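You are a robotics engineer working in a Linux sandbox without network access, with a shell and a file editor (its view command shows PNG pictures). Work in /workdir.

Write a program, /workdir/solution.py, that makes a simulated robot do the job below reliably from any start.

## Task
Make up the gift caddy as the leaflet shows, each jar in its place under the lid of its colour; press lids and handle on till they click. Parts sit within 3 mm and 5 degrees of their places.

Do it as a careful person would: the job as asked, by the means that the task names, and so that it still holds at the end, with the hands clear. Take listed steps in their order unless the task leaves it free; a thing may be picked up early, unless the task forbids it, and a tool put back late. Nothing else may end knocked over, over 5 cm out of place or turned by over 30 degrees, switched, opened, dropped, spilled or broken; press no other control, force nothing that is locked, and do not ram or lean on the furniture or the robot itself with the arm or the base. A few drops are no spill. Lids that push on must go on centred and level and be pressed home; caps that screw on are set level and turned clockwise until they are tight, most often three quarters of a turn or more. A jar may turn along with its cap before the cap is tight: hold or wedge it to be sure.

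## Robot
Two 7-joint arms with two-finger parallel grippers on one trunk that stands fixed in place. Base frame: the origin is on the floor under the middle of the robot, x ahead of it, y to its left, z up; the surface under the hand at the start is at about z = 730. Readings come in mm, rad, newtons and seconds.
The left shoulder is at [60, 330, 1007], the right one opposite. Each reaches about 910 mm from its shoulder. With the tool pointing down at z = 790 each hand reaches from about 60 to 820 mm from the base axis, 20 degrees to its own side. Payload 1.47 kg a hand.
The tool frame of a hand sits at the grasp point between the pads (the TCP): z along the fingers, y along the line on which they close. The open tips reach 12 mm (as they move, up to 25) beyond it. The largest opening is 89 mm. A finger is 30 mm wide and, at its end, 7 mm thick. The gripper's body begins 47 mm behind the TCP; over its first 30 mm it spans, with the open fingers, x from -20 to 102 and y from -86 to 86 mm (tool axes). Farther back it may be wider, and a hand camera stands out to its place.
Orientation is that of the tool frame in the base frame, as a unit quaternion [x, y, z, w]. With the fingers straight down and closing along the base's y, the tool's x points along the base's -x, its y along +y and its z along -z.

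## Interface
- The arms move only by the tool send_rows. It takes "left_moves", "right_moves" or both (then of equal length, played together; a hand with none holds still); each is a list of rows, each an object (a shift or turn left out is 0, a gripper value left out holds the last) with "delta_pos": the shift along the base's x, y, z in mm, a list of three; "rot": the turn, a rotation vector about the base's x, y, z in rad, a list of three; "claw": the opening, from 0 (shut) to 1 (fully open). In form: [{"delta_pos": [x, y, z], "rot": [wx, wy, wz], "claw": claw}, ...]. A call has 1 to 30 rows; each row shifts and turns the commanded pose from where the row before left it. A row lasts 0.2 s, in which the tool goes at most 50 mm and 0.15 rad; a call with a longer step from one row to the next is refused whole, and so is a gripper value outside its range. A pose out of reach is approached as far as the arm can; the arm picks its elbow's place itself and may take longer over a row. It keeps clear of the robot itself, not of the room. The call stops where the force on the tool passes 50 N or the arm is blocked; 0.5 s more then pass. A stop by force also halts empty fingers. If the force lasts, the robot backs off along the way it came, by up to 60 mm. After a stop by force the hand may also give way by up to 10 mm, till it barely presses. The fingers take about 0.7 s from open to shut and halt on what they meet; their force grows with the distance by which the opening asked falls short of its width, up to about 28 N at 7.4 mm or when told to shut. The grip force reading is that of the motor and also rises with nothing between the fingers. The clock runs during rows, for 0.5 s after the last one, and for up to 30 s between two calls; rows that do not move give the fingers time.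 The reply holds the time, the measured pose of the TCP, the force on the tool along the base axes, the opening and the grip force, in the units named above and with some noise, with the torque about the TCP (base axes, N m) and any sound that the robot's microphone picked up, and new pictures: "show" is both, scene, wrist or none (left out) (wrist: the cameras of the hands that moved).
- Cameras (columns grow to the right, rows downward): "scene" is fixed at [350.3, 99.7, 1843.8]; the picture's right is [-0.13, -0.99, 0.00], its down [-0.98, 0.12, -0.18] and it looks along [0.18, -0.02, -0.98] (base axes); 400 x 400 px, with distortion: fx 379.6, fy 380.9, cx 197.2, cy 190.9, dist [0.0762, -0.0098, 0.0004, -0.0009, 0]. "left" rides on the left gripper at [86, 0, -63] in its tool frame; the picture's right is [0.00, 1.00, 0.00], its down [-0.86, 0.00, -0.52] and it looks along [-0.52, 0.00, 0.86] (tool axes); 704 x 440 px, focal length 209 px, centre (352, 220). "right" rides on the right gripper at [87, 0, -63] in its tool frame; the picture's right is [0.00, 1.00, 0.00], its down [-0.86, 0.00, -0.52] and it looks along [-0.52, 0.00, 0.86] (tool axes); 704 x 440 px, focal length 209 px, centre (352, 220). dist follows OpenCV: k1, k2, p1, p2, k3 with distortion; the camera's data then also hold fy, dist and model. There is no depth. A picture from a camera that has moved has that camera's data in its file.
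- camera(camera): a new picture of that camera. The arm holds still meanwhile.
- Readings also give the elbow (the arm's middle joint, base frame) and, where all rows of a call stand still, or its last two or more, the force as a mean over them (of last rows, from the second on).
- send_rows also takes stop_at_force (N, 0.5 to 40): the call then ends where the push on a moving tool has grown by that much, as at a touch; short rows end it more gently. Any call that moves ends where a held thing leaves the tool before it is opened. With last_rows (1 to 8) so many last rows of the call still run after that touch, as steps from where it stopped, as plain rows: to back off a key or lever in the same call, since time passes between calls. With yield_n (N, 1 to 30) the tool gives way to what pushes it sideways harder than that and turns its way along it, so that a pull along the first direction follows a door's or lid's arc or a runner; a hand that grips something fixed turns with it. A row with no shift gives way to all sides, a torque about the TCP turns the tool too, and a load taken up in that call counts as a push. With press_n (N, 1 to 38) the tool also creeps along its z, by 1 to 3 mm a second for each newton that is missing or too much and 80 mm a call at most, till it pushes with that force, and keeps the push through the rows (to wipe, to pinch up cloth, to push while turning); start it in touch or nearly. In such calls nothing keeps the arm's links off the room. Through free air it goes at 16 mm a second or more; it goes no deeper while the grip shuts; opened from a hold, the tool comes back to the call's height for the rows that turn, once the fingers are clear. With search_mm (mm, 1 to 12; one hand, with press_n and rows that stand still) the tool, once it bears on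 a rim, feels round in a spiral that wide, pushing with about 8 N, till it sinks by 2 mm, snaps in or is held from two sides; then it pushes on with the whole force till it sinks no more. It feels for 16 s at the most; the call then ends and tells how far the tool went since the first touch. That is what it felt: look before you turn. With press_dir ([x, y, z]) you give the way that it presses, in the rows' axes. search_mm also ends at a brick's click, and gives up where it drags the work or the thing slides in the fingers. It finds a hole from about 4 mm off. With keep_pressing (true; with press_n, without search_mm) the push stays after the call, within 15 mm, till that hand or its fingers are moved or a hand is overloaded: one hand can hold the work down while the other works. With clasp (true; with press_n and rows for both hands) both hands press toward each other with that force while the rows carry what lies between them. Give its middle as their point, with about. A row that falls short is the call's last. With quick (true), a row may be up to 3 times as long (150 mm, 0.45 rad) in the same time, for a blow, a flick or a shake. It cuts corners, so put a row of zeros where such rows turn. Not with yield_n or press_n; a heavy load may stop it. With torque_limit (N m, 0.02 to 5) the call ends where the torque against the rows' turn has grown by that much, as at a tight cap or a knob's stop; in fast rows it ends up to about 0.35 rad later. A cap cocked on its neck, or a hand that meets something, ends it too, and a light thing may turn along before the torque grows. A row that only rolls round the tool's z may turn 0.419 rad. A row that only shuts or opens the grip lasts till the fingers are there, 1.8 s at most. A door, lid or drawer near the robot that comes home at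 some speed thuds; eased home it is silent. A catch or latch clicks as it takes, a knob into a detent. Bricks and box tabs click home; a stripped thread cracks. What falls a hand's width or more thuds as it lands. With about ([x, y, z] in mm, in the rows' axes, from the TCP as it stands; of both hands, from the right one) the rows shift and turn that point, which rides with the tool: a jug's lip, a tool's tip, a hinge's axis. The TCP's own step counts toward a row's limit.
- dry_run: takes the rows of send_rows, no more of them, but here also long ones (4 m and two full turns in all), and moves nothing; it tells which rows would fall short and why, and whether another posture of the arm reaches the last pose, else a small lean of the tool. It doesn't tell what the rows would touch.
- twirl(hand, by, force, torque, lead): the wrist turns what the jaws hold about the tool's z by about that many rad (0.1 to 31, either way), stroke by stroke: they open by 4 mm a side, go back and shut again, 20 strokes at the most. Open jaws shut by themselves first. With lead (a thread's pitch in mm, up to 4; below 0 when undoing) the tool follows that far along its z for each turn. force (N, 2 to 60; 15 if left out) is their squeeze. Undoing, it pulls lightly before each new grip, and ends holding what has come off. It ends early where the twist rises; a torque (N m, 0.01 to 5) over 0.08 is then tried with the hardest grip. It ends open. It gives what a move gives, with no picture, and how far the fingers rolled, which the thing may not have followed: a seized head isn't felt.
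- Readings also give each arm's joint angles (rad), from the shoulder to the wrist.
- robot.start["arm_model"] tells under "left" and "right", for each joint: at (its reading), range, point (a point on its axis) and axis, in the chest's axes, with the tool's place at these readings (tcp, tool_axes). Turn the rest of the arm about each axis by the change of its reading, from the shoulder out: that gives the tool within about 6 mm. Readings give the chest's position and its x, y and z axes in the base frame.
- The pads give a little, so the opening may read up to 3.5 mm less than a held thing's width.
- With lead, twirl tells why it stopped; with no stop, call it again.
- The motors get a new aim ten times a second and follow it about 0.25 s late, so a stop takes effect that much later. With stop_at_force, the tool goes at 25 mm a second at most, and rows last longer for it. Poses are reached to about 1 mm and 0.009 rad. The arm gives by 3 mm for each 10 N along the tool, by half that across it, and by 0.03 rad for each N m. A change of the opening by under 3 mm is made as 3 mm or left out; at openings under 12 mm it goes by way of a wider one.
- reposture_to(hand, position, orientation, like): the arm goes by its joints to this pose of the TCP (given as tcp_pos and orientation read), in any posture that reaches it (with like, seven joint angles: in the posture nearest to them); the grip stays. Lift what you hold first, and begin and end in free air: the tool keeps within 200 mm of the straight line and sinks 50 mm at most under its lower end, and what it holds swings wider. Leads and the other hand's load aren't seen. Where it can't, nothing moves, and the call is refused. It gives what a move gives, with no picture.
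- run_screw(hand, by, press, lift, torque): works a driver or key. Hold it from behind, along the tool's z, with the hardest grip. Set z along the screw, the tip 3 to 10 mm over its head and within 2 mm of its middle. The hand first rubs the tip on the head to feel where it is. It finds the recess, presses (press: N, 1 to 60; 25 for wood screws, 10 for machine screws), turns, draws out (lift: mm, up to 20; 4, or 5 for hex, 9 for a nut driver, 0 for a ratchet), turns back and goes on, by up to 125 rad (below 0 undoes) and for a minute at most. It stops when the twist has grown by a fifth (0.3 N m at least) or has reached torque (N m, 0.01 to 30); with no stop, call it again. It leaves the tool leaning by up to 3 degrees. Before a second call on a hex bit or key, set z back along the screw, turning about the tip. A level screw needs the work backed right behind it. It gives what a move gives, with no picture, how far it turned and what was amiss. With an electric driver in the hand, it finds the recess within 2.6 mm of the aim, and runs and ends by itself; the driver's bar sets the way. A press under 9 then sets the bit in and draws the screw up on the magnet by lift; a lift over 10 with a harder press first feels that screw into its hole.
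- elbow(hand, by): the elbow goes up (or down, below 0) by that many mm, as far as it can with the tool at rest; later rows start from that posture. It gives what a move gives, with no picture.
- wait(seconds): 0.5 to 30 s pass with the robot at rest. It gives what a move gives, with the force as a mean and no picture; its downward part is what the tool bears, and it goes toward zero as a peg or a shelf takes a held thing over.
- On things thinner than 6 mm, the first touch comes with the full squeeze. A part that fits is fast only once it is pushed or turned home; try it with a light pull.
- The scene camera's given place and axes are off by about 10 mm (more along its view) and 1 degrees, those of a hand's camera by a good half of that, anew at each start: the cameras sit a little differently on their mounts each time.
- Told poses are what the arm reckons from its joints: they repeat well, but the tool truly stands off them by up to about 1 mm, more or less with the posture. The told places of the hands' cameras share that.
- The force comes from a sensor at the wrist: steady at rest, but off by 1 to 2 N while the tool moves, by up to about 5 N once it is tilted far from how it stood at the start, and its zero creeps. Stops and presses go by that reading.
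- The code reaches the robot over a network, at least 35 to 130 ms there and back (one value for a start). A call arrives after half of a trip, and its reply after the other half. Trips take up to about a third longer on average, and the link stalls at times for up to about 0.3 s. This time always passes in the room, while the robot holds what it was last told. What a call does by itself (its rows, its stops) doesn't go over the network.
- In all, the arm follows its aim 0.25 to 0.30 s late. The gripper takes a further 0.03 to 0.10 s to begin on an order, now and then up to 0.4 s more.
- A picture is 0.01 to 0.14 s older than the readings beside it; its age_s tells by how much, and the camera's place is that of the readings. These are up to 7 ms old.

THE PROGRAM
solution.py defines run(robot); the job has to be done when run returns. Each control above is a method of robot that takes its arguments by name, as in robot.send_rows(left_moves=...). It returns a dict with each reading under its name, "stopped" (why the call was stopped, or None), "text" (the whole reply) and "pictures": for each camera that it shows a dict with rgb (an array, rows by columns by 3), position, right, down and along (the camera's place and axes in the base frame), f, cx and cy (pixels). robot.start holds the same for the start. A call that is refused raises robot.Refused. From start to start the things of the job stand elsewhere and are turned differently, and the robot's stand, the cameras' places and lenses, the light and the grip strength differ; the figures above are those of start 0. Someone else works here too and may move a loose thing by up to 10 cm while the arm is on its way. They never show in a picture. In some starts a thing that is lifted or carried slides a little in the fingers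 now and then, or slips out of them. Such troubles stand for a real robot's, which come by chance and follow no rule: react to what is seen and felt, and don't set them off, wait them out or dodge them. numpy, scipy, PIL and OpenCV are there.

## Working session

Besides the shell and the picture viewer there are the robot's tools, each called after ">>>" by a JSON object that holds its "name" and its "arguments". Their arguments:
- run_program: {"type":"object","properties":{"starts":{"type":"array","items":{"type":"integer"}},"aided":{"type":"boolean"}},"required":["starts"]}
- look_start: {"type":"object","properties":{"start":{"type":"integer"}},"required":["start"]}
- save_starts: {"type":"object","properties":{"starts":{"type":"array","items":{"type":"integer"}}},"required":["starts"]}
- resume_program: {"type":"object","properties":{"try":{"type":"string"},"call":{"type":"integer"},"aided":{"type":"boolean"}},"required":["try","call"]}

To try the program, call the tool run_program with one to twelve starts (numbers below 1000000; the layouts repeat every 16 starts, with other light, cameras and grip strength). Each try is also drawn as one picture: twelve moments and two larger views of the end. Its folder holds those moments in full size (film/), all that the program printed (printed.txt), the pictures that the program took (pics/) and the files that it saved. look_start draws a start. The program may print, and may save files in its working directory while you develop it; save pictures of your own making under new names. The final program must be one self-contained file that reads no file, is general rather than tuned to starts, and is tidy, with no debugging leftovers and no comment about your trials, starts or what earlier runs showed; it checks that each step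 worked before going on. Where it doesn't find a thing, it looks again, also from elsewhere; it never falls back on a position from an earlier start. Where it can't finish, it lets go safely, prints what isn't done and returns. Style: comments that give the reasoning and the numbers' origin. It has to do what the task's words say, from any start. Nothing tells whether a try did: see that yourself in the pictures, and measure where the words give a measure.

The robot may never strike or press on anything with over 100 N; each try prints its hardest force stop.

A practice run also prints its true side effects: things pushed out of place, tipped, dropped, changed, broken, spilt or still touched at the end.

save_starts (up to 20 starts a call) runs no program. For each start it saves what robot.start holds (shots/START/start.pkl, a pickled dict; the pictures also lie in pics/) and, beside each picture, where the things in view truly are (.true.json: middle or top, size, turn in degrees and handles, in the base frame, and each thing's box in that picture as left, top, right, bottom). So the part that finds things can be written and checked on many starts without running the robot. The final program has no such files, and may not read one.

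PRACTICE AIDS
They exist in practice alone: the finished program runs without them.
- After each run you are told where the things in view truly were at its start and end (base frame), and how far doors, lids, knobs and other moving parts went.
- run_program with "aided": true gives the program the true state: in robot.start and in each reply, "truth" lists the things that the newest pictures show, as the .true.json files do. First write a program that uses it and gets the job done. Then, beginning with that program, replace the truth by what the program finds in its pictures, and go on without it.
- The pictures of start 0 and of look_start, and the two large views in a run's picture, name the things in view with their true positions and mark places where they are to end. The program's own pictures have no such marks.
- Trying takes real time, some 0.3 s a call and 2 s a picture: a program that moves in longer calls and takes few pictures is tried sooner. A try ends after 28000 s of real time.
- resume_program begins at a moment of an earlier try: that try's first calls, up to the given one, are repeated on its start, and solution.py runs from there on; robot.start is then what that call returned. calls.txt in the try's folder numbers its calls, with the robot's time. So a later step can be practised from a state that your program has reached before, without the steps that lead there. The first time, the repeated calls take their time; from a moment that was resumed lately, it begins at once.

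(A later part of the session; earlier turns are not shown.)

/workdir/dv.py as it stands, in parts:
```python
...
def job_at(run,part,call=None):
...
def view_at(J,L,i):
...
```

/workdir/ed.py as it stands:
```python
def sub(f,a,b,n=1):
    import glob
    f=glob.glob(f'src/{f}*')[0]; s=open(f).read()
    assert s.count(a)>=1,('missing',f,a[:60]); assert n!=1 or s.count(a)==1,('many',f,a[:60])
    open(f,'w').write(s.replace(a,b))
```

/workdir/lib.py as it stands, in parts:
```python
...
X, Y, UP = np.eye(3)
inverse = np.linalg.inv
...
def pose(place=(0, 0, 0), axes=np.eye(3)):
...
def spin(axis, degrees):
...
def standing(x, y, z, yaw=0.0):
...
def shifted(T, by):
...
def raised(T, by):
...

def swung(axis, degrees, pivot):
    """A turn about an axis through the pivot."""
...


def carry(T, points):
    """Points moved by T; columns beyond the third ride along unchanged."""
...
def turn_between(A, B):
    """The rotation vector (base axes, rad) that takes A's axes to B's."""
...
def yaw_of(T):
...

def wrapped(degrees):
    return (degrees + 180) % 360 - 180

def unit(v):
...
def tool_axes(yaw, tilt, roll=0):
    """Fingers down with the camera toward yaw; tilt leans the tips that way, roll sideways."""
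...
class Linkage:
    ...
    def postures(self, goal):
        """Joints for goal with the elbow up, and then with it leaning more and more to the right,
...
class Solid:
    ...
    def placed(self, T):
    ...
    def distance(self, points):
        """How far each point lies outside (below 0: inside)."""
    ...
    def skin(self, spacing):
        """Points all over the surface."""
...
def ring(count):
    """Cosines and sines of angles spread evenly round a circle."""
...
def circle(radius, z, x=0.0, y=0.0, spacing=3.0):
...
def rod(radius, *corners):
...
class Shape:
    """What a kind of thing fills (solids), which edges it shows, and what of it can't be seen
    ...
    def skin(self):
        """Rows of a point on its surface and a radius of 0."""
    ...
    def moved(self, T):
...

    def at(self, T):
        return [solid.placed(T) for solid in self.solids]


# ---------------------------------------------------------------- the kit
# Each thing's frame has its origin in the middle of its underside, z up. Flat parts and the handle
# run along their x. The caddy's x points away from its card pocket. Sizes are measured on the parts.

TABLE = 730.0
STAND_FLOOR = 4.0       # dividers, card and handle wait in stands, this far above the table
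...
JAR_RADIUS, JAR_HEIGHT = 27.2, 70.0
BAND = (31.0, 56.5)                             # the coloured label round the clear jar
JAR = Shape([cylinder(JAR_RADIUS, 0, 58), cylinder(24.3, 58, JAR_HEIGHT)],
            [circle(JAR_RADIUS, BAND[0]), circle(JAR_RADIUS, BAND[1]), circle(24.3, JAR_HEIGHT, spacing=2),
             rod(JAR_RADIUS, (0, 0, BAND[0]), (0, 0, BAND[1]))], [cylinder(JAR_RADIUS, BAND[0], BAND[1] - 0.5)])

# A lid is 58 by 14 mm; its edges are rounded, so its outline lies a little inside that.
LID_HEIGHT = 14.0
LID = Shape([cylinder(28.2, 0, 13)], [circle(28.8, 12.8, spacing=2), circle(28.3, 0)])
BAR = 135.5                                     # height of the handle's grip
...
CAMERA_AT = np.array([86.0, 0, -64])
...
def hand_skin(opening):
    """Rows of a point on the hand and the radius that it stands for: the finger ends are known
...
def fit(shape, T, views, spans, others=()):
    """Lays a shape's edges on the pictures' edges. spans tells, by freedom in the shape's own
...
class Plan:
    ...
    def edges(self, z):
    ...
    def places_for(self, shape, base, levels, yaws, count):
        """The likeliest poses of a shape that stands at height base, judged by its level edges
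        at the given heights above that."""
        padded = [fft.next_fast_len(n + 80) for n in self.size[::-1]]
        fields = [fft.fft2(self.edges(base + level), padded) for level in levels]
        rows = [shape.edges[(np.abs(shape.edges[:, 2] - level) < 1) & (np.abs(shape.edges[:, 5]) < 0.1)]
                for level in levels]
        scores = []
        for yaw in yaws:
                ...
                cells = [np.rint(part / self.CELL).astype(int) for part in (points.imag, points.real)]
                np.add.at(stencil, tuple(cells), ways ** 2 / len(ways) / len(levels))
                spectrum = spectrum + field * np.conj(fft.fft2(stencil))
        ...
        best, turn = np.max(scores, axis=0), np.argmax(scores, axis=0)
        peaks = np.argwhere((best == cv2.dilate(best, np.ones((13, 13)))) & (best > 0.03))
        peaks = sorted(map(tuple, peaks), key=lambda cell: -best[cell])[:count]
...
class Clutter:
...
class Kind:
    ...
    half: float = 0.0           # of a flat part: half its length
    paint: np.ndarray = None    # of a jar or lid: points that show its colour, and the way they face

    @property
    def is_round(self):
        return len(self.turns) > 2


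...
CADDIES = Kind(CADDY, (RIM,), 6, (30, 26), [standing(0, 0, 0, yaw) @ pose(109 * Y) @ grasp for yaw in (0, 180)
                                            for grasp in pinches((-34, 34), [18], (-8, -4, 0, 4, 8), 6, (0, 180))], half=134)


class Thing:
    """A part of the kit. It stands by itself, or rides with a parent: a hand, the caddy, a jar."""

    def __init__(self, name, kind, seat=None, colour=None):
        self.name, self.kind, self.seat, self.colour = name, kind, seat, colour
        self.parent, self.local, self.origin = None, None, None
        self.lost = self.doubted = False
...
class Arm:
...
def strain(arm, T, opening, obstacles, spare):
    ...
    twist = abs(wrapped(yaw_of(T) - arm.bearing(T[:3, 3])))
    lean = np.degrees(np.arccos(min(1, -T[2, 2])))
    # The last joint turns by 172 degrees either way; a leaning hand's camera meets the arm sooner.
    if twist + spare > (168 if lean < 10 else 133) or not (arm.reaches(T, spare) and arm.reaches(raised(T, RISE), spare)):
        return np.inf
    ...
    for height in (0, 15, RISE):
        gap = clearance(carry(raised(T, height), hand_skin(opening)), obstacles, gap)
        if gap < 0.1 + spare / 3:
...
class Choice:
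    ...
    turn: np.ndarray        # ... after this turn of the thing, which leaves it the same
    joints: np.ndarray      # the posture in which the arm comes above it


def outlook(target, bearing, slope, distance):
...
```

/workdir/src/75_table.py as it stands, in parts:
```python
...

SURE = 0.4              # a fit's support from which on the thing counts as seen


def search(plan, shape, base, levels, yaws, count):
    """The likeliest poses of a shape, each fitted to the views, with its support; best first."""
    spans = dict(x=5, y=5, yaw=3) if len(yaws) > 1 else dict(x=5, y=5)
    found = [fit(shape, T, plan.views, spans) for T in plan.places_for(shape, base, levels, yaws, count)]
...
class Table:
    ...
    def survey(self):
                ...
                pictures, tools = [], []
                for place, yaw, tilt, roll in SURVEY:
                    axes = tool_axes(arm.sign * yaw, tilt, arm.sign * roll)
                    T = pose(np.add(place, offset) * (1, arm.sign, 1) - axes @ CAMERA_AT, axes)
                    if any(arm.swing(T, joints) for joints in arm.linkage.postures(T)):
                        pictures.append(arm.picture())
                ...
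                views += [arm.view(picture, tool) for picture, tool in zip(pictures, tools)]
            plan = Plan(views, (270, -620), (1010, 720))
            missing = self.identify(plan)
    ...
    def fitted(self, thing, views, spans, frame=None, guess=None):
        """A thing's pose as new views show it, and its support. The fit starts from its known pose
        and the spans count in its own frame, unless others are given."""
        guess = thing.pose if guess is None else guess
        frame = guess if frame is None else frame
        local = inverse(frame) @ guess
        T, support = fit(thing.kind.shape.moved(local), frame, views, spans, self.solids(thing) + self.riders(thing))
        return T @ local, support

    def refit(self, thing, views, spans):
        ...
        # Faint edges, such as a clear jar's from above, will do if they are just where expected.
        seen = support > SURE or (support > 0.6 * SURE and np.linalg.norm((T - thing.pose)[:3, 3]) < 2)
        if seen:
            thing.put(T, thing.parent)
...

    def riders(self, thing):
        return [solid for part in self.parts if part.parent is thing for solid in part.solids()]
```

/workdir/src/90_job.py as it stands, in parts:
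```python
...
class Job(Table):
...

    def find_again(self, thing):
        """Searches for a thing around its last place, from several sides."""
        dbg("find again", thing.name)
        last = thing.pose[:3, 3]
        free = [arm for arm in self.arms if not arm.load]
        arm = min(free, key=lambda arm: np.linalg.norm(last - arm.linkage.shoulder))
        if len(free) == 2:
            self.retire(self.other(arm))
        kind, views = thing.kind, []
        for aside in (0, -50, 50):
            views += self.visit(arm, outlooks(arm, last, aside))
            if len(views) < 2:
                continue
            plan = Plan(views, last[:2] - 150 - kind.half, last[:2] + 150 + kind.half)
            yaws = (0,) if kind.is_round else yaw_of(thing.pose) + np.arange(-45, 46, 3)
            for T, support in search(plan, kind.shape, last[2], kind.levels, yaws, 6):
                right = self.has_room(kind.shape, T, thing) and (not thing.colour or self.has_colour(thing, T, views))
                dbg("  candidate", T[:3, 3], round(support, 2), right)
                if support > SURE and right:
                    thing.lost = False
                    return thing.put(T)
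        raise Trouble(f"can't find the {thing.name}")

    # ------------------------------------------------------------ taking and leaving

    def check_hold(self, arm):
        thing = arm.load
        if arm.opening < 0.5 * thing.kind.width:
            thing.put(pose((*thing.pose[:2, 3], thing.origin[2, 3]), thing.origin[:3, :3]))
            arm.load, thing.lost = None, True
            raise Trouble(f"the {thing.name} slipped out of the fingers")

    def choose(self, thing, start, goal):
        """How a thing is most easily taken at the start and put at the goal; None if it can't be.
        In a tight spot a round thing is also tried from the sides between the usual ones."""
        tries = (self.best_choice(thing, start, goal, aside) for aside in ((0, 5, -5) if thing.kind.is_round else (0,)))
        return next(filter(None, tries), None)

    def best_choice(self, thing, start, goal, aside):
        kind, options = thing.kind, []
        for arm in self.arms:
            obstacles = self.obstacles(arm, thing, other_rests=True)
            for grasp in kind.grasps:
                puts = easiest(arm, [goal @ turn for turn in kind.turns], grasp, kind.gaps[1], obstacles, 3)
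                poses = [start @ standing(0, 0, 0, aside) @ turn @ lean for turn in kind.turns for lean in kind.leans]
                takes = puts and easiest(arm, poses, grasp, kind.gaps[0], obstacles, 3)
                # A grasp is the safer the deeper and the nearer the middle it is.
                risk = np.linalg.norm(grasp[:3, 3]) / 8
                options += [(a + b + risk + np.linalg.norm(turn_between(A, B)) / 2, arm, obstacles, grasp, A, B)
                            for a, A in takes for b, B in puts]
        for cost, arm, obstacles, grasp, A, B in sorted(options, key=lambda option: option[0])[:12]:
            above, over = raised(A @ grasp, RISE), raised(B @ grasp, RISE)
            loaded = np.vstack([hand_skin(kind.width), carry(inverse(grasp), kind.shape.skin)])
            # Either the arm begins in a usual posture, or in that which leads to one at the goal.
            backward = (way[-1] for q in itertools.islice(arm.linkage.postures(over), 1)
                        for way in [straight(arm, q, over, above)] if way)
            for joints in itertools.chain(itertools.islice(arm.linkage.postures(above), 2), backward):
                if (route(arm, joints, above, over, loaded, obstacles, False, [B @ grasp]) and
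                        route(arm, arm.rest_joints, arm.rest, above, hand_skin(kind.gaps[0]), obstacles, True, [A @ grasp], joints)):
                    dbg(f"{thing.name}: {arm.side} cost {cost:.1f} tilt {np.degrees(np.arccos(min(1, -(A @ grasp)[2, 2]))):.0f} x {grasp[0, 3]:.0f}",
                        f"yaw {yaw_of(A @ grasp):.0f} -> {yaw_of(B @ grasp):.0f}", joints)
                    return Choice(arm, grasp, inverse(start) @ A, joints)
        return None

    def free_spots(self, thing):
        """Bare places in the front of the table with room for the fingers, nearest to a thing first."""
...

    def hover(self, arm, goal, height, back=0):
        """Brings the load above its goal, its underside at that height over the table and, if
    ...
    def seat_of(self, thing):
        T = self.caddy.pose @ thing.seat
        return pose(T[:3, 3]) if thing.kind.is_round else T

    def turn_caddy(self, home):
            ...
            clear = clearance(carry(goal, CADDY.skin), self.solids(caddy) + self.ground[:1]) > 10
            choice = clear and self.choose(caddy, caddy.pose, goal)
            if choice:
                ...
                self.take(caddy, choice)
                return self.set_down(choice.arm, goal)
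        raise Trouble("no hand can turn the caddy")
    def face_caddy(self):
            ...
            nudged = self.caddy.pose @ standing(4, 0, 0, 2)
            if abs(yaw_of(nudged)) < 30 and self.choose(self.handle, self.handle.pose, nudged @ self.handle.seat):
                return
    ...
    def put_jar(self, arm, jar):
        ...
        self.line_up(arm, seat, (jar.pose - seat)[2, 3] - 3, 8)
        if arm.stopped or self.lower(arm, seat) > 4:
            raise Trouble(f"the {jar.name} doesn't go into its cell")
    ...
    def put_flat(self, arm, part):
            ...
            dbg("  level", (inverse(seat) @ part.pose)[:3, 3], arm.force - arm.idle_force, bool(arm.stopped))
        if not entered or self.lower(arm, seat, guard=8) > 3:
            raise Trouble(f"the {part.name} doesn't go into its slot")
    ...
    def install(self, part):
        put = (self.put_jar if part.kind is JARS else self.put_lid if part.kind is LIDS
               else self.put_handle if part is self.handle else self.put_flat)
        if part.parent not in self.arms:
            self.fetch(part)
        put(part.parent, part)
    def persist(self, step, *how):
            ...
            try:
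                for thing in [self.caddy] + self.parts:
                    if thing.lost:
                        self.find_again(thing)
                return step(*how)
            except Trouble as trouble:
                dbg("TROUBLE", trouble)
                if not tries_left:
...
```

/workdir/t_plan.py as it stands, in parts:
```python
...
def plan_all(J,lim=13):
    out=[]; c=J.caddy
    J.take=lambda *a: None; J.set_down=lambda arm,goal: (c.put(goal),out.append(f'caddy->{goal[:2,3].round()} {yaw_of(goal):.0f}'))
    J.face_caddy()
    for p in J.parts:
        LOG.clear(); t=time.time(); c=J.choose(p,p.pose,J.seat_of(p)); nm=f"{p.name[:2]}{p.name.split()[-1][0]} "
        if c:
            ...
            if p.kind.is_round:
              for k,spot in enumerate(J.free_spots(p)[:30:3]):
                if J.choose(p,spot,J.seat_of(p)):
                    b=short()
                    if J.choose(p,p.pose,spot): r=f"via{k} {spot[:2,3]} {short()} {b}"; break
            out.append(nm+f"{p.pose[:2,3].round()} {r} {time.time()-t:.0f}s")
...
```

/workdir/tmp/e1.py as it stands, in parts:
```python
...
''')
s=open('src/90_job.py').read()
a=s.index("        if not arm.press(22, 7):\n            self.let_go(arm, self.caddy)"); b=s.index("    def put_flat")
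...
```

```bash
cd /workdir && cat > tmp/e2.py <<'E'
import sys; sys.path.insert(0,'.')
from ed import sub
sub('10','''def swung(''','''def backed(T, by):
    """A tool's pose drawn back between its pads: straight up if they stand upright, and the more
    along the fingers the flatter they lie."""
    up = UP - T[2, 1] * T[:3, 1]
    return shifted(T, by * unit(up - (1 - np.linalg.norm(up)) * T[:3, 2]))


def swung(''')
sub('10','''def wrapped(''','''def tilt_of(T):
    """By how many degrees the z axis is off the upright."""
    return np.degrees(np.arccos(np.clip(T[2, 2], -1, 1)))


def wrapped(''')
# ---- shapes
sub('30','''    def at(self, T):
        return [solid.placed(T) for solid in self.solids]
''','''    def at(self, T):
        return [solid.placed(T) for solid in self.solids]

    def resting(self, axes, height=0):
        """The pose with these axes in which its middle is over the origin, its lowest point at that height."""
        points = self.skin[:, :3] @ axes.T
        low, high = points.min(axis=0), points.max(axis=0)
        return pose((*-(low + high)[:2] / 2, height - low[2]), axes)
''')
sub('35','''
# A lid is 58''','''# On its side it also shows the outline of its clear foot, which tells that end from the mouth.
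LYING_JAR = Shape(JAR.solids, [JAR.edges, circle(JAR_RADIUS, 0), rod(JAR_RADIUS, (0, 0, 2), (0, 0, BAND[0]))], JAR.opaque)

# A lid is 58''')
# ---- search
sub('60','''        """The likeliest poses of a shape that stands at height base, judged by its level edges
        at the given heights above that."""
        padded = [fft.next_fast_len(n + 80) for n in self.size[::-1]]
        fields = [fft.fft2(self.edges(base + level), padded) for level in levels]
        rows = [shape.edges[(np.abs(shape.edges[:, 2] - level) < 1) & (np.abs(shape.edges[:, 5]) < 0.1)]
                for level in levels]
''','''        """The likeliest poses of a shape that stands at height base, judged by its fairly level
        edges at the given heights above that, or else at all heights."""
        padded = [fft.next_fast_len(n + 80) for n in self.size[::-1]]
        level_edges = shape.edges[np.abs(shape.edges[:, 5]) < 0.7]
        levels = levels or np.unique(4 * np.rint(level_edges[:, 2] / 4))
        fields = [fft.fft2(self.edges(base + level), padded) for level in levels]
        rows = [level_edges[np.abs(level_edges[:, 2] - level - 0.01) < 2] for level in levels]
''')
sub('60','''ways ** 2 / len(ways) / len(levels))''','''ways ** 2 / max(len(ways), 25) / len(levels))''')
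sub('60','''(best > 0.03))''','''(best > 0.01))''')
# ---- kinds
sub('65','''    paint: np.ndarray = None    # of a jar or lid: points that show its colour, and the way they face
''','''    paint: np.ndarray = None    # of a jar or lid: points that show its colour, and the way they face
    faintest: float = 0.25      # the least support with which it counts as seen, just where it is expected
    fallen: "Kind" = None       # what it is when it has fallen over
    lies: np.ndarray = None     # of a fallen kind: its axes when it lies flat
    sink: float = 0.0           # how far the tips press on beyond the grasp, to feel the table
''')
sub('65','''half=134)
''','''half=134,
               faintest=0.45)


def can_fall(kind, lies, where, grasps, **changes):
    """Tells how a kind is taken when it has fallen over; the grasps count from a height on its own axis."""
    kind.fallen = dataclasses.replace(kind, **dict(
        dict(lies=lies, levels=(), turns=[pose()], grasps=[pose(where * UP, lies.T) @ grasp for grasp in grasps]), **changes))


# A divider on its face is pinched by its long edges, beside where the other hand will take it over.
# That would buckle the card, so the card is taken up only where it still stands or leans.
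for divider, offset in ((LONG, 42), (SHORT, 24)):
    can_fall(divider, spin(X, 90), 20, pinches((-offset, offset), [-0.8], (0, 12), 40, (0, 180)), width=40, gaps=(53, 53), sink=2.5)
can_fall(HANDLES, spin(X, 90), BAR, pinches((-25, 25), [-5], (0, 15, 30), 16, (0, 180)), gaps=(36, 36))
can_fall(JARS, spin(Y, 90), 38, pinches([0], [-15], (-8, -20, -32, -44), 54), shape=LYING_JAR, gaps=(74, 68))
can_fall(LIDS, spin(X, 180), LID_HEIGHT, pinches([0], [2], (38, 50, 62), 58), turns=ANY_WAY,
         paint=np.array([(*(way * 15), -0.5, *-UP) for way in ring(30)]))
''')
sub('65','''        self.name, self.kind, self.seat, self.colour = name, kind, seat, colour
''','''        self.name, self.seat, self.colour = name, seat, colour
        self.kind = self.upright_kind = kind
''')
# ---- table
sub('75','''        frame = guess if frame is None else frame
        local = inverse(frame) @ guess
        T, support = fit(thing.kind.shape.moved(local), frame, views, spans, self.solids(thing) + self.riders(thing))
''','''        frame = standing(*guess[:3, 3], yaw_of(guess)) if frame is None else frame
        local = inverse(frame) @ guess
        riders = [solid for part in self.parts if part.parent is thing for solid in part.kind.shape.at(guess @ part.local)]
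        T, support = fit(thing.kind.shape.moved(local), frame, views, spans, self.solids(thing) + riders)
''')
sub('75','''and the spans count in its own frame, unless others are given."""''','''and the spans count in a level frame there, unless others are given."""''')
sub('75','''        seen = support > SURE or (support > 0.6 * SURE and np.linalg.norm((T - thing.pose)[:3, 3]) < 2)
''','''        seen = support > thing.kind.faintest and (support > SURE or np.linalg.norm((T - thing.pose)[:3, 3]) < 2)
''')
s=open('src/75_table.py').read()
a=s.index("\n    def riders(self")
s=s[:a]+'''
    def locate(self, thing, plan, *astray):
        """Finds a thing in a plan: standing as before, else lying flat, else leaning on something.
        Tells whether it did."""
        upright, yaw = thing.upright_kind, yaw_of(thing.pose)
        base = (thing.pose if thing.origin is None else thing.origin)[2, 3]
        rounds = [[(upright, base, pose(), (0,) if upright.is_round else yaw + np.arange(-45, 46, 3))]]
        if thing is not self.caddy:
            rounds += [[(kind, TABLE, rest, yaws) for kind, rest, yaws in poses] for poses in tumbles(upright, yaw)]
        known, best = thing.kind, (SURE, None, None)
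        for number, poses in enumerate(rounds):
            for thing.kind, base, rest, yaws in poses:
                kind = thing.kind
                spans = dict(x=5, y=5, yaw=3) if number == 0 else dict(x=4, y=4, z=4, roll=8, pitch=4, yaw=3)
                for frame in plan.places_for(kind.shape.moved(rest), base, () if number else kind.levels, yaws, 3 if number else 8):
                    T, support = self.fitted(thing, plan.views, spans, frame, frame @ rest)
                    if (support > best[0] and self.has_room(kind.shape, T, thing, *astray)
                            and (not thing.colour or self.has_colour(thing, T, plan.views))):
                        best = support, T, kind
                        dbg("  candidate", thing.name, number, T[:3, 3], T[:3, 2], round(support, 2), truth=(thing, T))
            if best[0] > SURE + 0.15:
                break
        thing.kind = best[2] or known
        if best[2]:
            thing.put(best[1])
        return bool(best[2])
'''
open('src/75_table.py','w').write(s)
sub('65','''

class Thing:''','''

def tumbles(kind, yaw):
    """The ways in which a dropped thing may come to rest: first those flat on the table, then those
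    on or against other things. Each is the kind that it then is, its pose, and the yaws to try."""
    def ways(angles, heights):
        for (roll, pitch), height in itertools.product(angles, heights):
            axes = spin(Y, pitch) @ spin(X, roll)
            now = kind.fallen if tilt_of(axes) > 45 else kind
            level = kind.is_round and abs(axes[2, 2]) > 0.999
            # A thing turned end for end looks nearly the same, so both ways get a fit of their own.
            for flip in (0,) if level or kind is CARDS else (0, 180):
                yaws = (0,) if level else yaw + np.arange(-45, 46, 3) if kind is CARDS else range(0, 180, 4)
                if now:
                    yield now, now.shape.resting(spin(UP, flip) @ axes, height), yaws

    flat = {id(JARS): (0, 90), id(LIDS): (180, 0)}.get(id(kind), (90, 0))
    if kind.is_round:
        return ways([flat], [0]), itertools.chain(ways([flat, (0, 0)], (6, 16, 44, 72)), ways([(15, 0), (30, 0)], [0]))
    rolls = (-40, -25, -10, 10, 25, 40) if kind is CARDS else (15, 35, 55, 72, 90, 108, 125)
    return ways([flat], [0]), itertools.chain(ways([flat], (16, 44)), ways(itertools.product(rolls, (0, -8, 8, -16, 16)), [0]))


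class Thing:''')
# ---- planning
sub('80','''    lean = np.degrees(np.arccos(min(1, -T[2, 2])))
''','''    lean = 180 - tilt_of(T)
''')
sub('80','''arm.reaches(raised(T, RISE), spare)):''','''arm.reaches(backed(T, RISE), spare)):''')
sub('80','''carry(raised(T, height), hand_skin(opening))''','''carry(backed(T, height), hand_skin(opening))''')
sub('80','''    joints: np.ndarray      # the posture in which the arm comes above it
''','''    joints: np.ndarray      # the posture in which the arm comes above it
    goal: np.ndarray        # the pose that it can then be brought to
''')
# ---- job
s=open('src/90_job.py').read()
a=s.index("    def find_again"); b=s.index("    # ------------------------------------------------------------ taking and leaving")
s=s[:a]+'''    def find_again(self, thing):
        """Searches for a thing around its last place, from several sides, and then all over the table."""
        dbg("find again", thing.name)
        last = thing.pose[:3, 3]
        free = sorted((arm for arm in self.arms if not arm.load), key=lambda arm: np.linalg.norm(last - arm.linkage.shoulder))
        views = []
        for arm, everywhere in [(free[0], False)] + [(arm, True) for arm in free]:
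            if len(free) == 2:
                self.retire(self.other(arm))
            for poses in [[T] for T in overviews(arm)] if everywhere else [outlooks(arm, last, aside) for aside in (0, -50, 50)]:
                views += self.visit(arm, poses)
            plan = Plan(views, *TOP) if everywhere else Plan(views, last[:2] - 250, last[:2] + 250)
            # What falls may have pushed its neighbours away.
            for part in self.jars + self.lids:
                if (part is not thing and not part.parent and np.linalg.norm(part.pose[:3, 3] - last) < 220
                        and self.fitted(part, views, dict(x=4, y=4))[1] < part.kind.faintest):
                    self.locate(part, plan, thing)
            if self.locate(thing, plan):
                thing.lost = False
                return
        raise Trouble(f"can't find the {thing.name}")

'''+s[b:]
a=s.index("    def check_hold"); b=s.index("    def hover(")
s=s[:a]+'''    def check_hold(self, arm):
        thing = arm.load
        if arm.opening < 0.5 * thing.kind.width:
            # The arm stops about half a second after a thing has left it.
            place = thing.pose[:2, 3] + np.clip((thing.origin - thing.pose)[:2, 3], -70, 70)
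            thing.put(pose((*place, thing.origin[2, 3]), thing.origin[:3, :3]))
            arm.load, thing.kind, thing.lost = None, thing.upright_kind, True
            raise Trouble(f"the {thing.name} slipped out of the fingers")

    def choose(self, thing, start, goals, arms=None, kind=None):
        """How a thing is most easily taken at the start and put at one of the goals; None if it
        can't be. In a tight spot a round thing is also tried from the sides between the usual ones."""
        kind, arms = kind or thing.kind, arms or [arm for arm in self.arms if not arm.load]
        tries = (self.best_choice(thing, kind, arms, start, goals, aside) for aside in ((0, 5, -5) if kind.is_round else (0,)))
        return next(filter(None, tries), None)

    def best_choice(self, thing, kind, arms, start, goals, aside):
        options = []
        poses = [start @ standing(0, 0, 0, aside) @ turn @ lean for turn in kind.turns for lean in kind.leans]
        for arm in arms:
            # The other arm will go out of the way, unless it still holds the thing.
            before, after = (self.obstacles(arm, thing, other_rests=rests) for rests in (not self.other(arm).load, True))
            for grasp in kind.grasps:
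                takes = easiest(arm, poses, grasp, kind.gaps[0], before, 3)
                puts = takes and easiest(arm, [goal @ turn for goal in goals for turn in kind.turns], grasp, kind.gaps[1], after, 3)
                # A grasp is the safer the deeper and the nearer the middle it is.
                risk = np.linalg.norm(grasp[:3, 3]) / 8
                options += [(a + b + risk + np.linalg.norm(turn_between(A, B)) / 2, arm, before, after, grasp, A, B)
                            for a, A in takes for b, B in puts]
        for cost, arm, before, after, grasp, A, B in sorted(options, key=lambda option: option[0])[:12]:
            above, over = backed(A @ grasp, RISE), raised(B @ grasp, RISE)
            loaded = np.vstack([hand_skin(kind.width), carry(inverse(grasp), kind.shape.skin)])
            # Either the arm begins in a usual posture, or in that which leads to one at the goal.
            backward = (way[-1] for q in itertools.islice(arm.linkage.postures(over), 1)
                        for way in [straight(arm, q, over, above)] if way)
            for joints in itertools.chain(itertools.islice(arm.linkage.postures(above), 2), backward):
                if (route(arm, joints, above, over, loaded, after, False, [B @ grasp]) and
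                        route(arm, arm.rest_joints, arm.rest, above, hand_skin(kind.gaps[0]), before, True, [A @ grasp], joints)):
                    dbg(f"{thing.name}: {arm.side} cost {cost:.1f} tilt {180 - tilt_of(A @ grasp):.0f} x {grasp[0, 3]:.0f}",
                        f"yaw {yaw_of(A @ grasp):.0f} -> {yaw_of(B @ grasp):.0f}", joints)
                    return Choice(arm, grasp, inverse(start) @ A, joints, B)
        return None

    def free_spots(self, thing):
        """Some bare places in the front of the table with room for the fingers, the handiest first."""
        spots = np.array(list(itertools.product(range(400, 701, 30), range(-270, 391, 30), [TABLE + 8])))
        room = np.min([solid.distance(spots) for solid in self.solids(thing) + self.ground[:1]], axis=0)
        # Half way to the caddy both arms are likely to reach it.
        aim = (thing.pose + 2 * self.caddy.pose)[:3, 3] / 3 * (0.75, 1, 1)
        spots = sorted(spots[room > max(62, thing.kind.half + 10)], key=lambda spot: np.linalg.norm(spot - aim))
        return [standing(x, y, TABLE) for x, y, _ in spots[:30:3]]

    def take_by(self, thing, method, failure):
        """Takes a thing by the choice that the method gives for its pose. Where there is none, the
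        thing is first set down on a bare spot from which there is one."""
        choice, kind = method(thing.pose), thing.kind
        if not choice and (kind.is_round or kind is not thing.upright_kind):
            rest = pose() if kind.lies is None else kind.shape.resting(kind.lies)
            for spot, yaw in itertools.product(self.free_spots(thing), (0,) if kind.is_round else (0, 90, -90, 180)):
                goal = spot @ standing(0, 0, 0, yaw) @ rest
                first = self.choose(thing, thing.pose, [goal])
                if first and method(goal):
                    self.take(thing, first)
                    self.set_down(first.arm, goal, kind)
                    choice = method(thing.pose)
                    break
        if not choice:
            raise Trouble(failure)
        self.take(thing, choice)
        return choice

    def set_upright(self, thing):
        """Takes up a thing that has fallen over. A jar is stood on a bare spot. Anything else is
        held upright in mid-air, for the other hand to take it over."""
        failure = f"no hand can set the {thing.name} upright"
        if thing.upright_kind is JARS:
            goals = [spot @ turn for spot in self.free_spots(thing) for turn in ANY_WAY]
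            choice = self.take_by(thing, lambda start: self.choose(thing, start, goals), failure)
            return self.set_down(choice.arm, choice.goal, JARS)
        goals = [standing(x, y, TABLE + 170, yaw) for x, y in ((480, 0), (480, 90), (540, 40))
                 for yaw in ((0,) if thing.kind.is_round else range(-180, 180, 15))]
        givers = [arm for arm in self.arms if self.choose(thing, goals[0], [self.seat_of(thing)], [self.other(arm)], thing.upright_kind)]
        choice = self.take_by(thing, lambda start: givers and self.choose(thing, start, goals, givers), failure)
        self.travel(choice.arm, self.way_to(choice.arm, choice.goal @ inverse(thing.local)))

    def fetch(self, thing):
        """Takes a thing so that it can go to its place."""
        if thing.kind is not thing.upright_kind and not thing.parent:
            self.set_upright(thing)
        self.take_by(thing, lambda start: self.choose(thing, start, [self.seat_of(thing)], kind=thing.upright_kind),
                     f"no hand can take the {thing.name} to its place")

    def set_down(self, arm, spot, kind):
        """Puts the load on the table, where it is then of that kind."""
        thing = arm.load
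        spot = spot @ self.hover(arm, spot, spot[2, 3] - TABLE + 30)
        if self.lower(arm, spot) > 10:
            raise Trouble(f"something is in the way of the {thing.name}")
        self.let_go(arm, None)
        thing.kind = kind
        thing.put(pose((*thing.pose[:2, 3], spot[2, 3]), spot[:3, :3]))
        thing.lost = not self.refit(thing, [self.look(arm)], dict(x=8, y=8, yaw=3))

    def take(self, thing, choice):
        arm, grasp, turn, giver = choice.arm, choice.grasp, choice.turn, self.other(choice.arm)
        kind = thing.upright_kind if giver.load else thing.kind
        if not giver.load:
            self.retire(giver)
        arm.grip(kind.gaps[0])
        T = thing.pose @ turn @ grasp
        approach = functools.partial(self.way_to, arm, backed(T, RISE), [T], choice.joints)
        way = approach(styles=[True])
        if not way:
            self.retire(arm)
        self.travel(arm, way or approach())
        spans = dict(x=8, y=8) if kind.is_round else dict(x=8, y=6, yaw=2)
        if not self.refit(thing, [self.look(arm)], spans) and not giver.load:
            thing.lost = True
            raise Trouble(f"the {thing.name} has been moved")
        T, above = thing.pose @ turn @ grasp, arm.pose
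        arrived = arm.move(backed(T, RISE - 5), backed(T, -kind.sink), step=5, guard=4)
        arrived = arrived or np.linalg.norm((T - arm.pose)[:3, 3]) < 2
        if arrived:
            arm.grip(0)
        if not arrived or abs(arm.opening - kind.width) > min(3.5, kind.width / 2):
            dbg("  no grip", arm.opening, arm.stopped, (T - arm.pose)[:3, 3])
            arm.grip(kind.gaps[0])
            arm.move(above)
            raise Trouble(f"the fingers missed the {thing.name}")
        # The pads centre it between them and square it up; along them it stays where it stood.
        slip = (inverse(arm.pose) @ T)[:3, 3] * (1, 0, 1)
        if giver.load:
            giver.load = None
            giver.grip(thing.kind.gaps[1])
            giver.move(giver.pose @ pose(-2 * RISE * UP), step=15)
            self.retire(giver)
        elif tilt_of(thing.pose) < 5:
            thing.origin = thing.pose
        thing.parent, thing.local, thing.kind, thing.doubted = arm, pose(slip) @ inverse(grasp), kind, False
        arm.load, arm.clicked = thing, False
        dbg("  gripped", arm.opening, slip, arm.force - arm.idle_force)
        if not kind.is_round and not arm.move(backed(arm.pose, 15), step=5, guard=20):
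            dbg("  stuck", arm.force - arm.idle_force)
            self.check_hold(arm)
            self.let_go(arm, None)
            raise Trouble(f"the {thing.name} sticks in its stand")

    def let_go(self, arm, parent):
        thing = arm.load
        thing.put(thing.pose, parent)
        arm.load = None
        arm.grip(thing.kind.gaps[1])
        arm.move(backed(arm.pose, RISE), step=15)

'''+s[b:]
open('src/90_job.py','w').write(s)
sub('90','''self.choose(caddy, caddy.pose, goal)''','''self.choose(caddy, caddy.pose, [goal])''')
sub('90','''return self.set_down(choice.arm, goal)''','''return self.set_down(choice.arm, goal, CADDIES)''')
sub('90','''self.handle.pose, nudged @ self.handle.seat)''','''self.handle.pose, [nudged @ self.handle.seat])''')
sub('90','''        return pose(T[:3, 3]) if thing.kind.is_round else T''','''        return pose(T[:3, 3]) if thing.upright_kind.is_round else T''')
sub('90','''        put = (self.put_jar if part.kind is JARS else self.put_lid if part.kind is LIDS
               else self.put_handle if part is self.handle else self.put_flat)
        if part.parent not in self.arms:
''','''        put = (self.put_jar if part in self.jars else self.put_lid if part in self.lids
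               else self.put_handle if part is self.handle else self.put_flat)
        if part.parent not in self.arms or part.kind is not part.upright_kind:
''')
sub('90','''            try:
                for thing in [self.caddy] + self.parts:
                    if thing.lost:
                        self.find_again(thing)
                return step(*how)
''','''            for thing in [self.caddy] + self.parts:
                if thing.lost:
                    self.find_again(thing)
            try:
                return step(*how)
''')
sub('90','''self.lower(arm, seat) > 4:''','''self.lower(arm, seat) > 8:''')
sub('90','''self.lower(arm, seat, guard=8) > 3:''','''self.lower(arm, seat, guard=8) > 5:''')
# survey poses
sub('75','''
SURE = 0.4 ''','''TOP = (270, -620), (1010, 720)      # the corners of the part of the table that is searched

SURE = 0.4 ''')
sub('75','''

def search(''','''

def overviews(arm, offset=(0, 0, 0)):
    """The tool's poses for a look over the table."""
    return [pose(np.add(place, offset) * (1, arm.sign, 1) - axes @ CAMERA_AT, axes) for place, yaw, tilt, roll in SURVEY
            for axes in [tool_axes(arm.sign * yaw, tilt, arm.sign * roll)]]


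def search(''')
sub('75','''                for place, yaw, tilt, roll in SURVEY:
                    axes = tool_axes(arm.sign * yaw, tilt, arm.sign * roll)
                    T = pose(np.add(place, offset) * (1, arm.sign, 1) - axes @ CAMERA_AT, axes)
''','''                for T in overviews(arm, offset):
''')
sub('75','''Plan(views, (270, -620), (1010, 720))''','''Plan(views, *TOP)''')
E
python tmp/e2.py && python build.py && sed -i 's/c=J.choose(p,p.pose,J.seat_of(p))/c=J.choose(p,p.pose,[J.seat_of(p)])/; s/J.free_spots(p)\[:30:3\]/J.free_spots(p)/; s/J.choose(p,spot,J.seat_of(p))/J.choose(p,spot,[J.seat_of(p)])/; s/J.choose(p,p.pose,spot)/J.choose(p,p.pose,[spot])/; s/J.set_down=lambda arm,goal:/J.set_down=lambda arm,goal,kind:/' t_plan.py && cat > t_tmp.py <<'E'
from dv import *
import time
J,L=job_at('019_start25',3)
V=[view_at(J,L,i) for i in (115,117,119)]
jar=J.jars[0]; jar.origin=jar.pose; last=np.array([480,260,730.])
plan=Plan(V,last[:2]-250,last[:2]+250)
for p in J.jars[1:]+J.lids:
    if np.linalg.norm(p.pose[:3,3]-last)<260: print(p.name,J.fitted(p,V,dict(x=4,y=4))[1])
t=time.time(); print(J.locate(J.lids[3],plan,jar),time.time()-t)
t=time.time(); print(J.locate(jar,plan),time.time()-t, jar.pose)
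for a in J.arms: a.pose,a.joints,a.opening=a.rest,a.rest_joints,88.8
t=time.time(); goals = [spot @ turn for spot in J.free_spots(jar) for turn in ANY_WAY]
print(J.choose(jar,jar.pose,goals),time.time()-t)
T=jar.pose@swung(X,180,43.7*UP); print('flipped',J.fitted(jar,V,dict(x=4,y=4,z=4,roll=8,pitch=4,yaw=3),None,T)[1])
cv2.imwrite('v/a.png',np.hstack([cv2.resize(draw(v,[(jar.kind.shape,jar.pose)],size=400),(400,400)) for v in V])[:,:,::-1])
E
OMP_NUM_THREADS=1 python t_tmp.py
```

```text
Traceback (most recent call last):
  File "/workdir/t_tmp.py", line 8, in <module>
    if np.linalg.norm(p.pose[:3,3]-last)<260: print(p.name,J.fitted(p,V,dict(x=4,y=4))[1])
                                                           ~~~~~~~~^^^^^^^^^^^^^^^^^^^
  File "/workdir/lib.py", line 1968, in _recorded
    if guess is None: _record(job, thing, views, spans, frame, thing.pose)
                      ~~~~~~~^^^^^^^^^^^^^^^^^^^^^^^^^^^^^^^^^^^^^^^^^^^^^
  File "/workdir/lib.py", line 1964, in _record
    _pk.dump(dict(name=thing.name, T=T, frame=frame, spans=spans, held=thing.parent in job.arms, placed=thing.parent is job.caddy, others=plain(job.solids(thing) + job.riders(thing)),
                                                                                                                                                                    ^^^^^^^^^^
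AttributeError: 'Job' object has no attribute 'riders'
```

```bash
cd /workdir && sed -i 's/ + job.riders(thing))/)/' dev_log.py && python build.py && OMP_NUM_THREADS=1 python t_tmp.py; rm -f fits.pkl
```

```text
pink jar 0.6981093279081083
blue jar 0.652010530940428
orange jar 0.6690500395672573
green lid 0.7122799798694707
pink lid 0.24372364099457508
   dbg   candidate pink lid 0 [338.2  63.  730. ] [0. 0. 1.] 0.78
True 0.5077295303344727
False 12.631704807281494 [[  1.    0.    0.  397.9]
 [  0.    1.    0.  261.4]
 [  0.    0.    1.  730. ]
 [  0.    0.    0.    1. ]]
   dbg red jar: left cost 10.6 tilt 0 x 0 yaw -15 -> 0 [ 0.2 -0.2  0.   2.7  0.   0.7 -0.1]
Choice(arm=<lib.Arm object at 0x7f17dd527a10>, grasp=array([[ 1. ,  0. ,  0. ,  0. ],
       [ 0. , -1. , -0. ,  0. ],
       [ 0. ,  0. , -1. , 64.1],
       [ 0. ,  0. ,  0. ,  1. ]]), turn=array([[ 1. ,  0.3,  0. ,  0. ],
       [-0.3,  1. ,  0. ,  0. ],
       [ 0. ,  0. ,  1. ,  0. ],
       [ 0. ,  0. ,  0. ,  1. ]]), joints=array([ 0.2, -0.2,  0. ,  2.7,  0. ,  0.7, -0.1]), goal=array([[  1.,  -0.,   0., 400.],
       [  0.,   1.,   0., 330.],
       [  0.,   0.,   1., 730.],
       [  0.,   0.,   0.,   1.]])) 133.34877586364746
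flipped 0.012291961981522975
```

View /workdir/v/a.png

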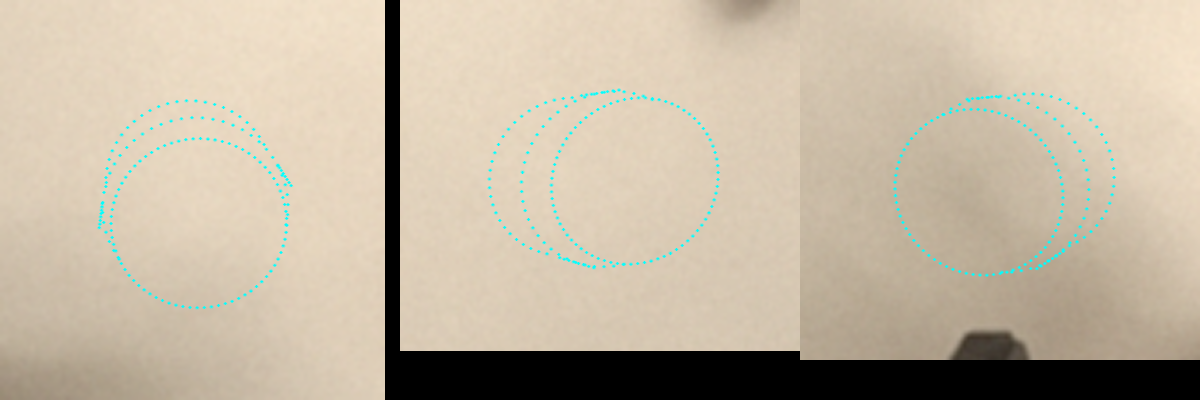

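```bash
cd /workdir && cat > t_tmp.py <<'E'
from dv import *
import time
J,L=job_at('019_start25',3)
V=[view_at(J,L,i) for i in (115,117,119)]
jar=J.jars[0]; jar.origin=jar.pose; last=np.array([480,260,730.])
plan=Plan(V,last[:2]-250,last[:2]+250)
J.locate(J.lids[3],plan,jar)
best=[]
for kind,rest,yaws in tumbles(JARS,0)[0]:
    jar.kind=kind
    for fr in plan.places_for(kind.shape.moved(rest),TABLE,(),yaws,12):
        T,s=J.fitted(jar,V,dict(x=4,y=4,z=4,roll=8,pitch=4,yaw=3),fr,fr@rest)
        print(fr[:2,3],round(yaw_of(fr)),carry(T,35*UP),T[:3,2],round(s,2),J.has_room(kind.shape,T,jar),J.has_colour(jar,T,V))
for yaw in range(0,360,10):
  for dx,dy in itertools.product((-4,4),(-4,4)):
    fr=standing(396+dx,129+dy,730,yaw); T,s=J.fitted(jar,V,dict(x=4,y=4,yaw=6),fr,fr@rest); best.append((s,yaw,T))
best.sort(key=lambda b:-b[0]); print([(round(s,2),y) for s,y,T in best[:12]])
T=best[0][2]; print(carry(T,35*UP),T[:3,2])
cv2.imwrite('v/a.png',np.hstack([cv2.resize(draw(v,[(jar.kind.shape,T)],size=400),(400,400)) for v in V])[:,:,::-1])
E
OMP_NUM_THREADS=1 python t_tmp.py
```

```text
   dbg   candidate pink lid 0 [338.2  63.  730. ] [0. 0. 1.] 0.78
[688. 118.] 176 [686.1 117.5 757.1] [-1.   0.1 -0. ] 0.37 True False
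[696. 188.] 176 [698.  189.7 758. ] [-1.   0.1  0. ] 0.22 True False
[670. 274.] 176 [671.  275.3 756.9] [-1.   0.1  0. ] 0.14 True False
[696. 272.] 176 [695.6 271.9 757.9] [-1.   0.1 -0. ] 0.2 True False
[658. 180.] 176 [658.4 183.5 756.3] [-1.  0. -0.] 0.15 True False
[660. 196.] 172 [659.5 199.8 756.2] [-1.   0.1 -0. ] 0.16 True False
[722. 114.] 176 [721.6 117.7 755.5] [-1.   0.1 -0. ] 0.26 True False
[534.  80.] 96 [532.8  75.5 759.1] [-0.1  1.   0. ] 0.12 False False
[652. 126.] 176 [650.6 124.9 756.3] [-1.   0.1 -0. ] 0.14 True False
[610. 184.] 0 [610.4 187.7 757. ] [ 1.  0. -0.] 0.14 True False
[530. 224.] 176 [531. 224. 757.] [-1.   0.1  0. ] 0.27 False False
[626. 182.] 0 [624.9 183.8 754.9] [ 1. -0.  0.] 0.12 True False
[690. 118.] 176 [690.4 122.9 757.6] [ 1.  -0.1  0. ] 0.23 True False
[672. 276.] 172 [670.6 274.4 755. ] [ 1.  -0.1 -0. ] 0.19 True False
[696. 190.] 0 [697.7 190.  756.8] [-1.  0.  0.] 0.23 True False
[696. 272.] 0 [695.1 271.8 756.5] [-1.  0. -0.] 0.2 True False
[658. 180.] 0 [658.1 183.7 756.9] [-1.  0. -0.] 0.15 True False
[722. 114.] 0 [721.4 119.8 755.3] [-1.  0.  0.] 0.27 True False
[532. 224.] 0 [531.4 223.6 755.9] [-1.  0.  0.] 0.3 False False
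[686. 382.] 16 [689.9 389.2 760.5] [-1.  -0.2  0.1] 0.18 False False
[650. 124.] 0 [650.4 124.8 756.9] [-1.  0.  0.] 0.14 True False
[398. 132.] 148 [395.9 128.6 756.6] [ 0.8 -0.6  0. ] 0.4 True True
[610. 184.] 176 [609.3 179.8 757.8] [ 1. -0. -0.] 0.15 True False
[628. 210.] 168 [626.5 210.2 756.2] [ 1.  -0.2  0. ] 0.13 True False
[(0.43, 140), (0.42, 140), (0.39, 150), (0.39, 150), (0.38, 130), (0.37, 150), (0.37, 140), (0.36, 320), (0.36, 320), (0.34, 140), (0.34, 130), (0.34, 150)]
[395.  128.8 756.7] [ 0.8 -0.6  0. ]
```

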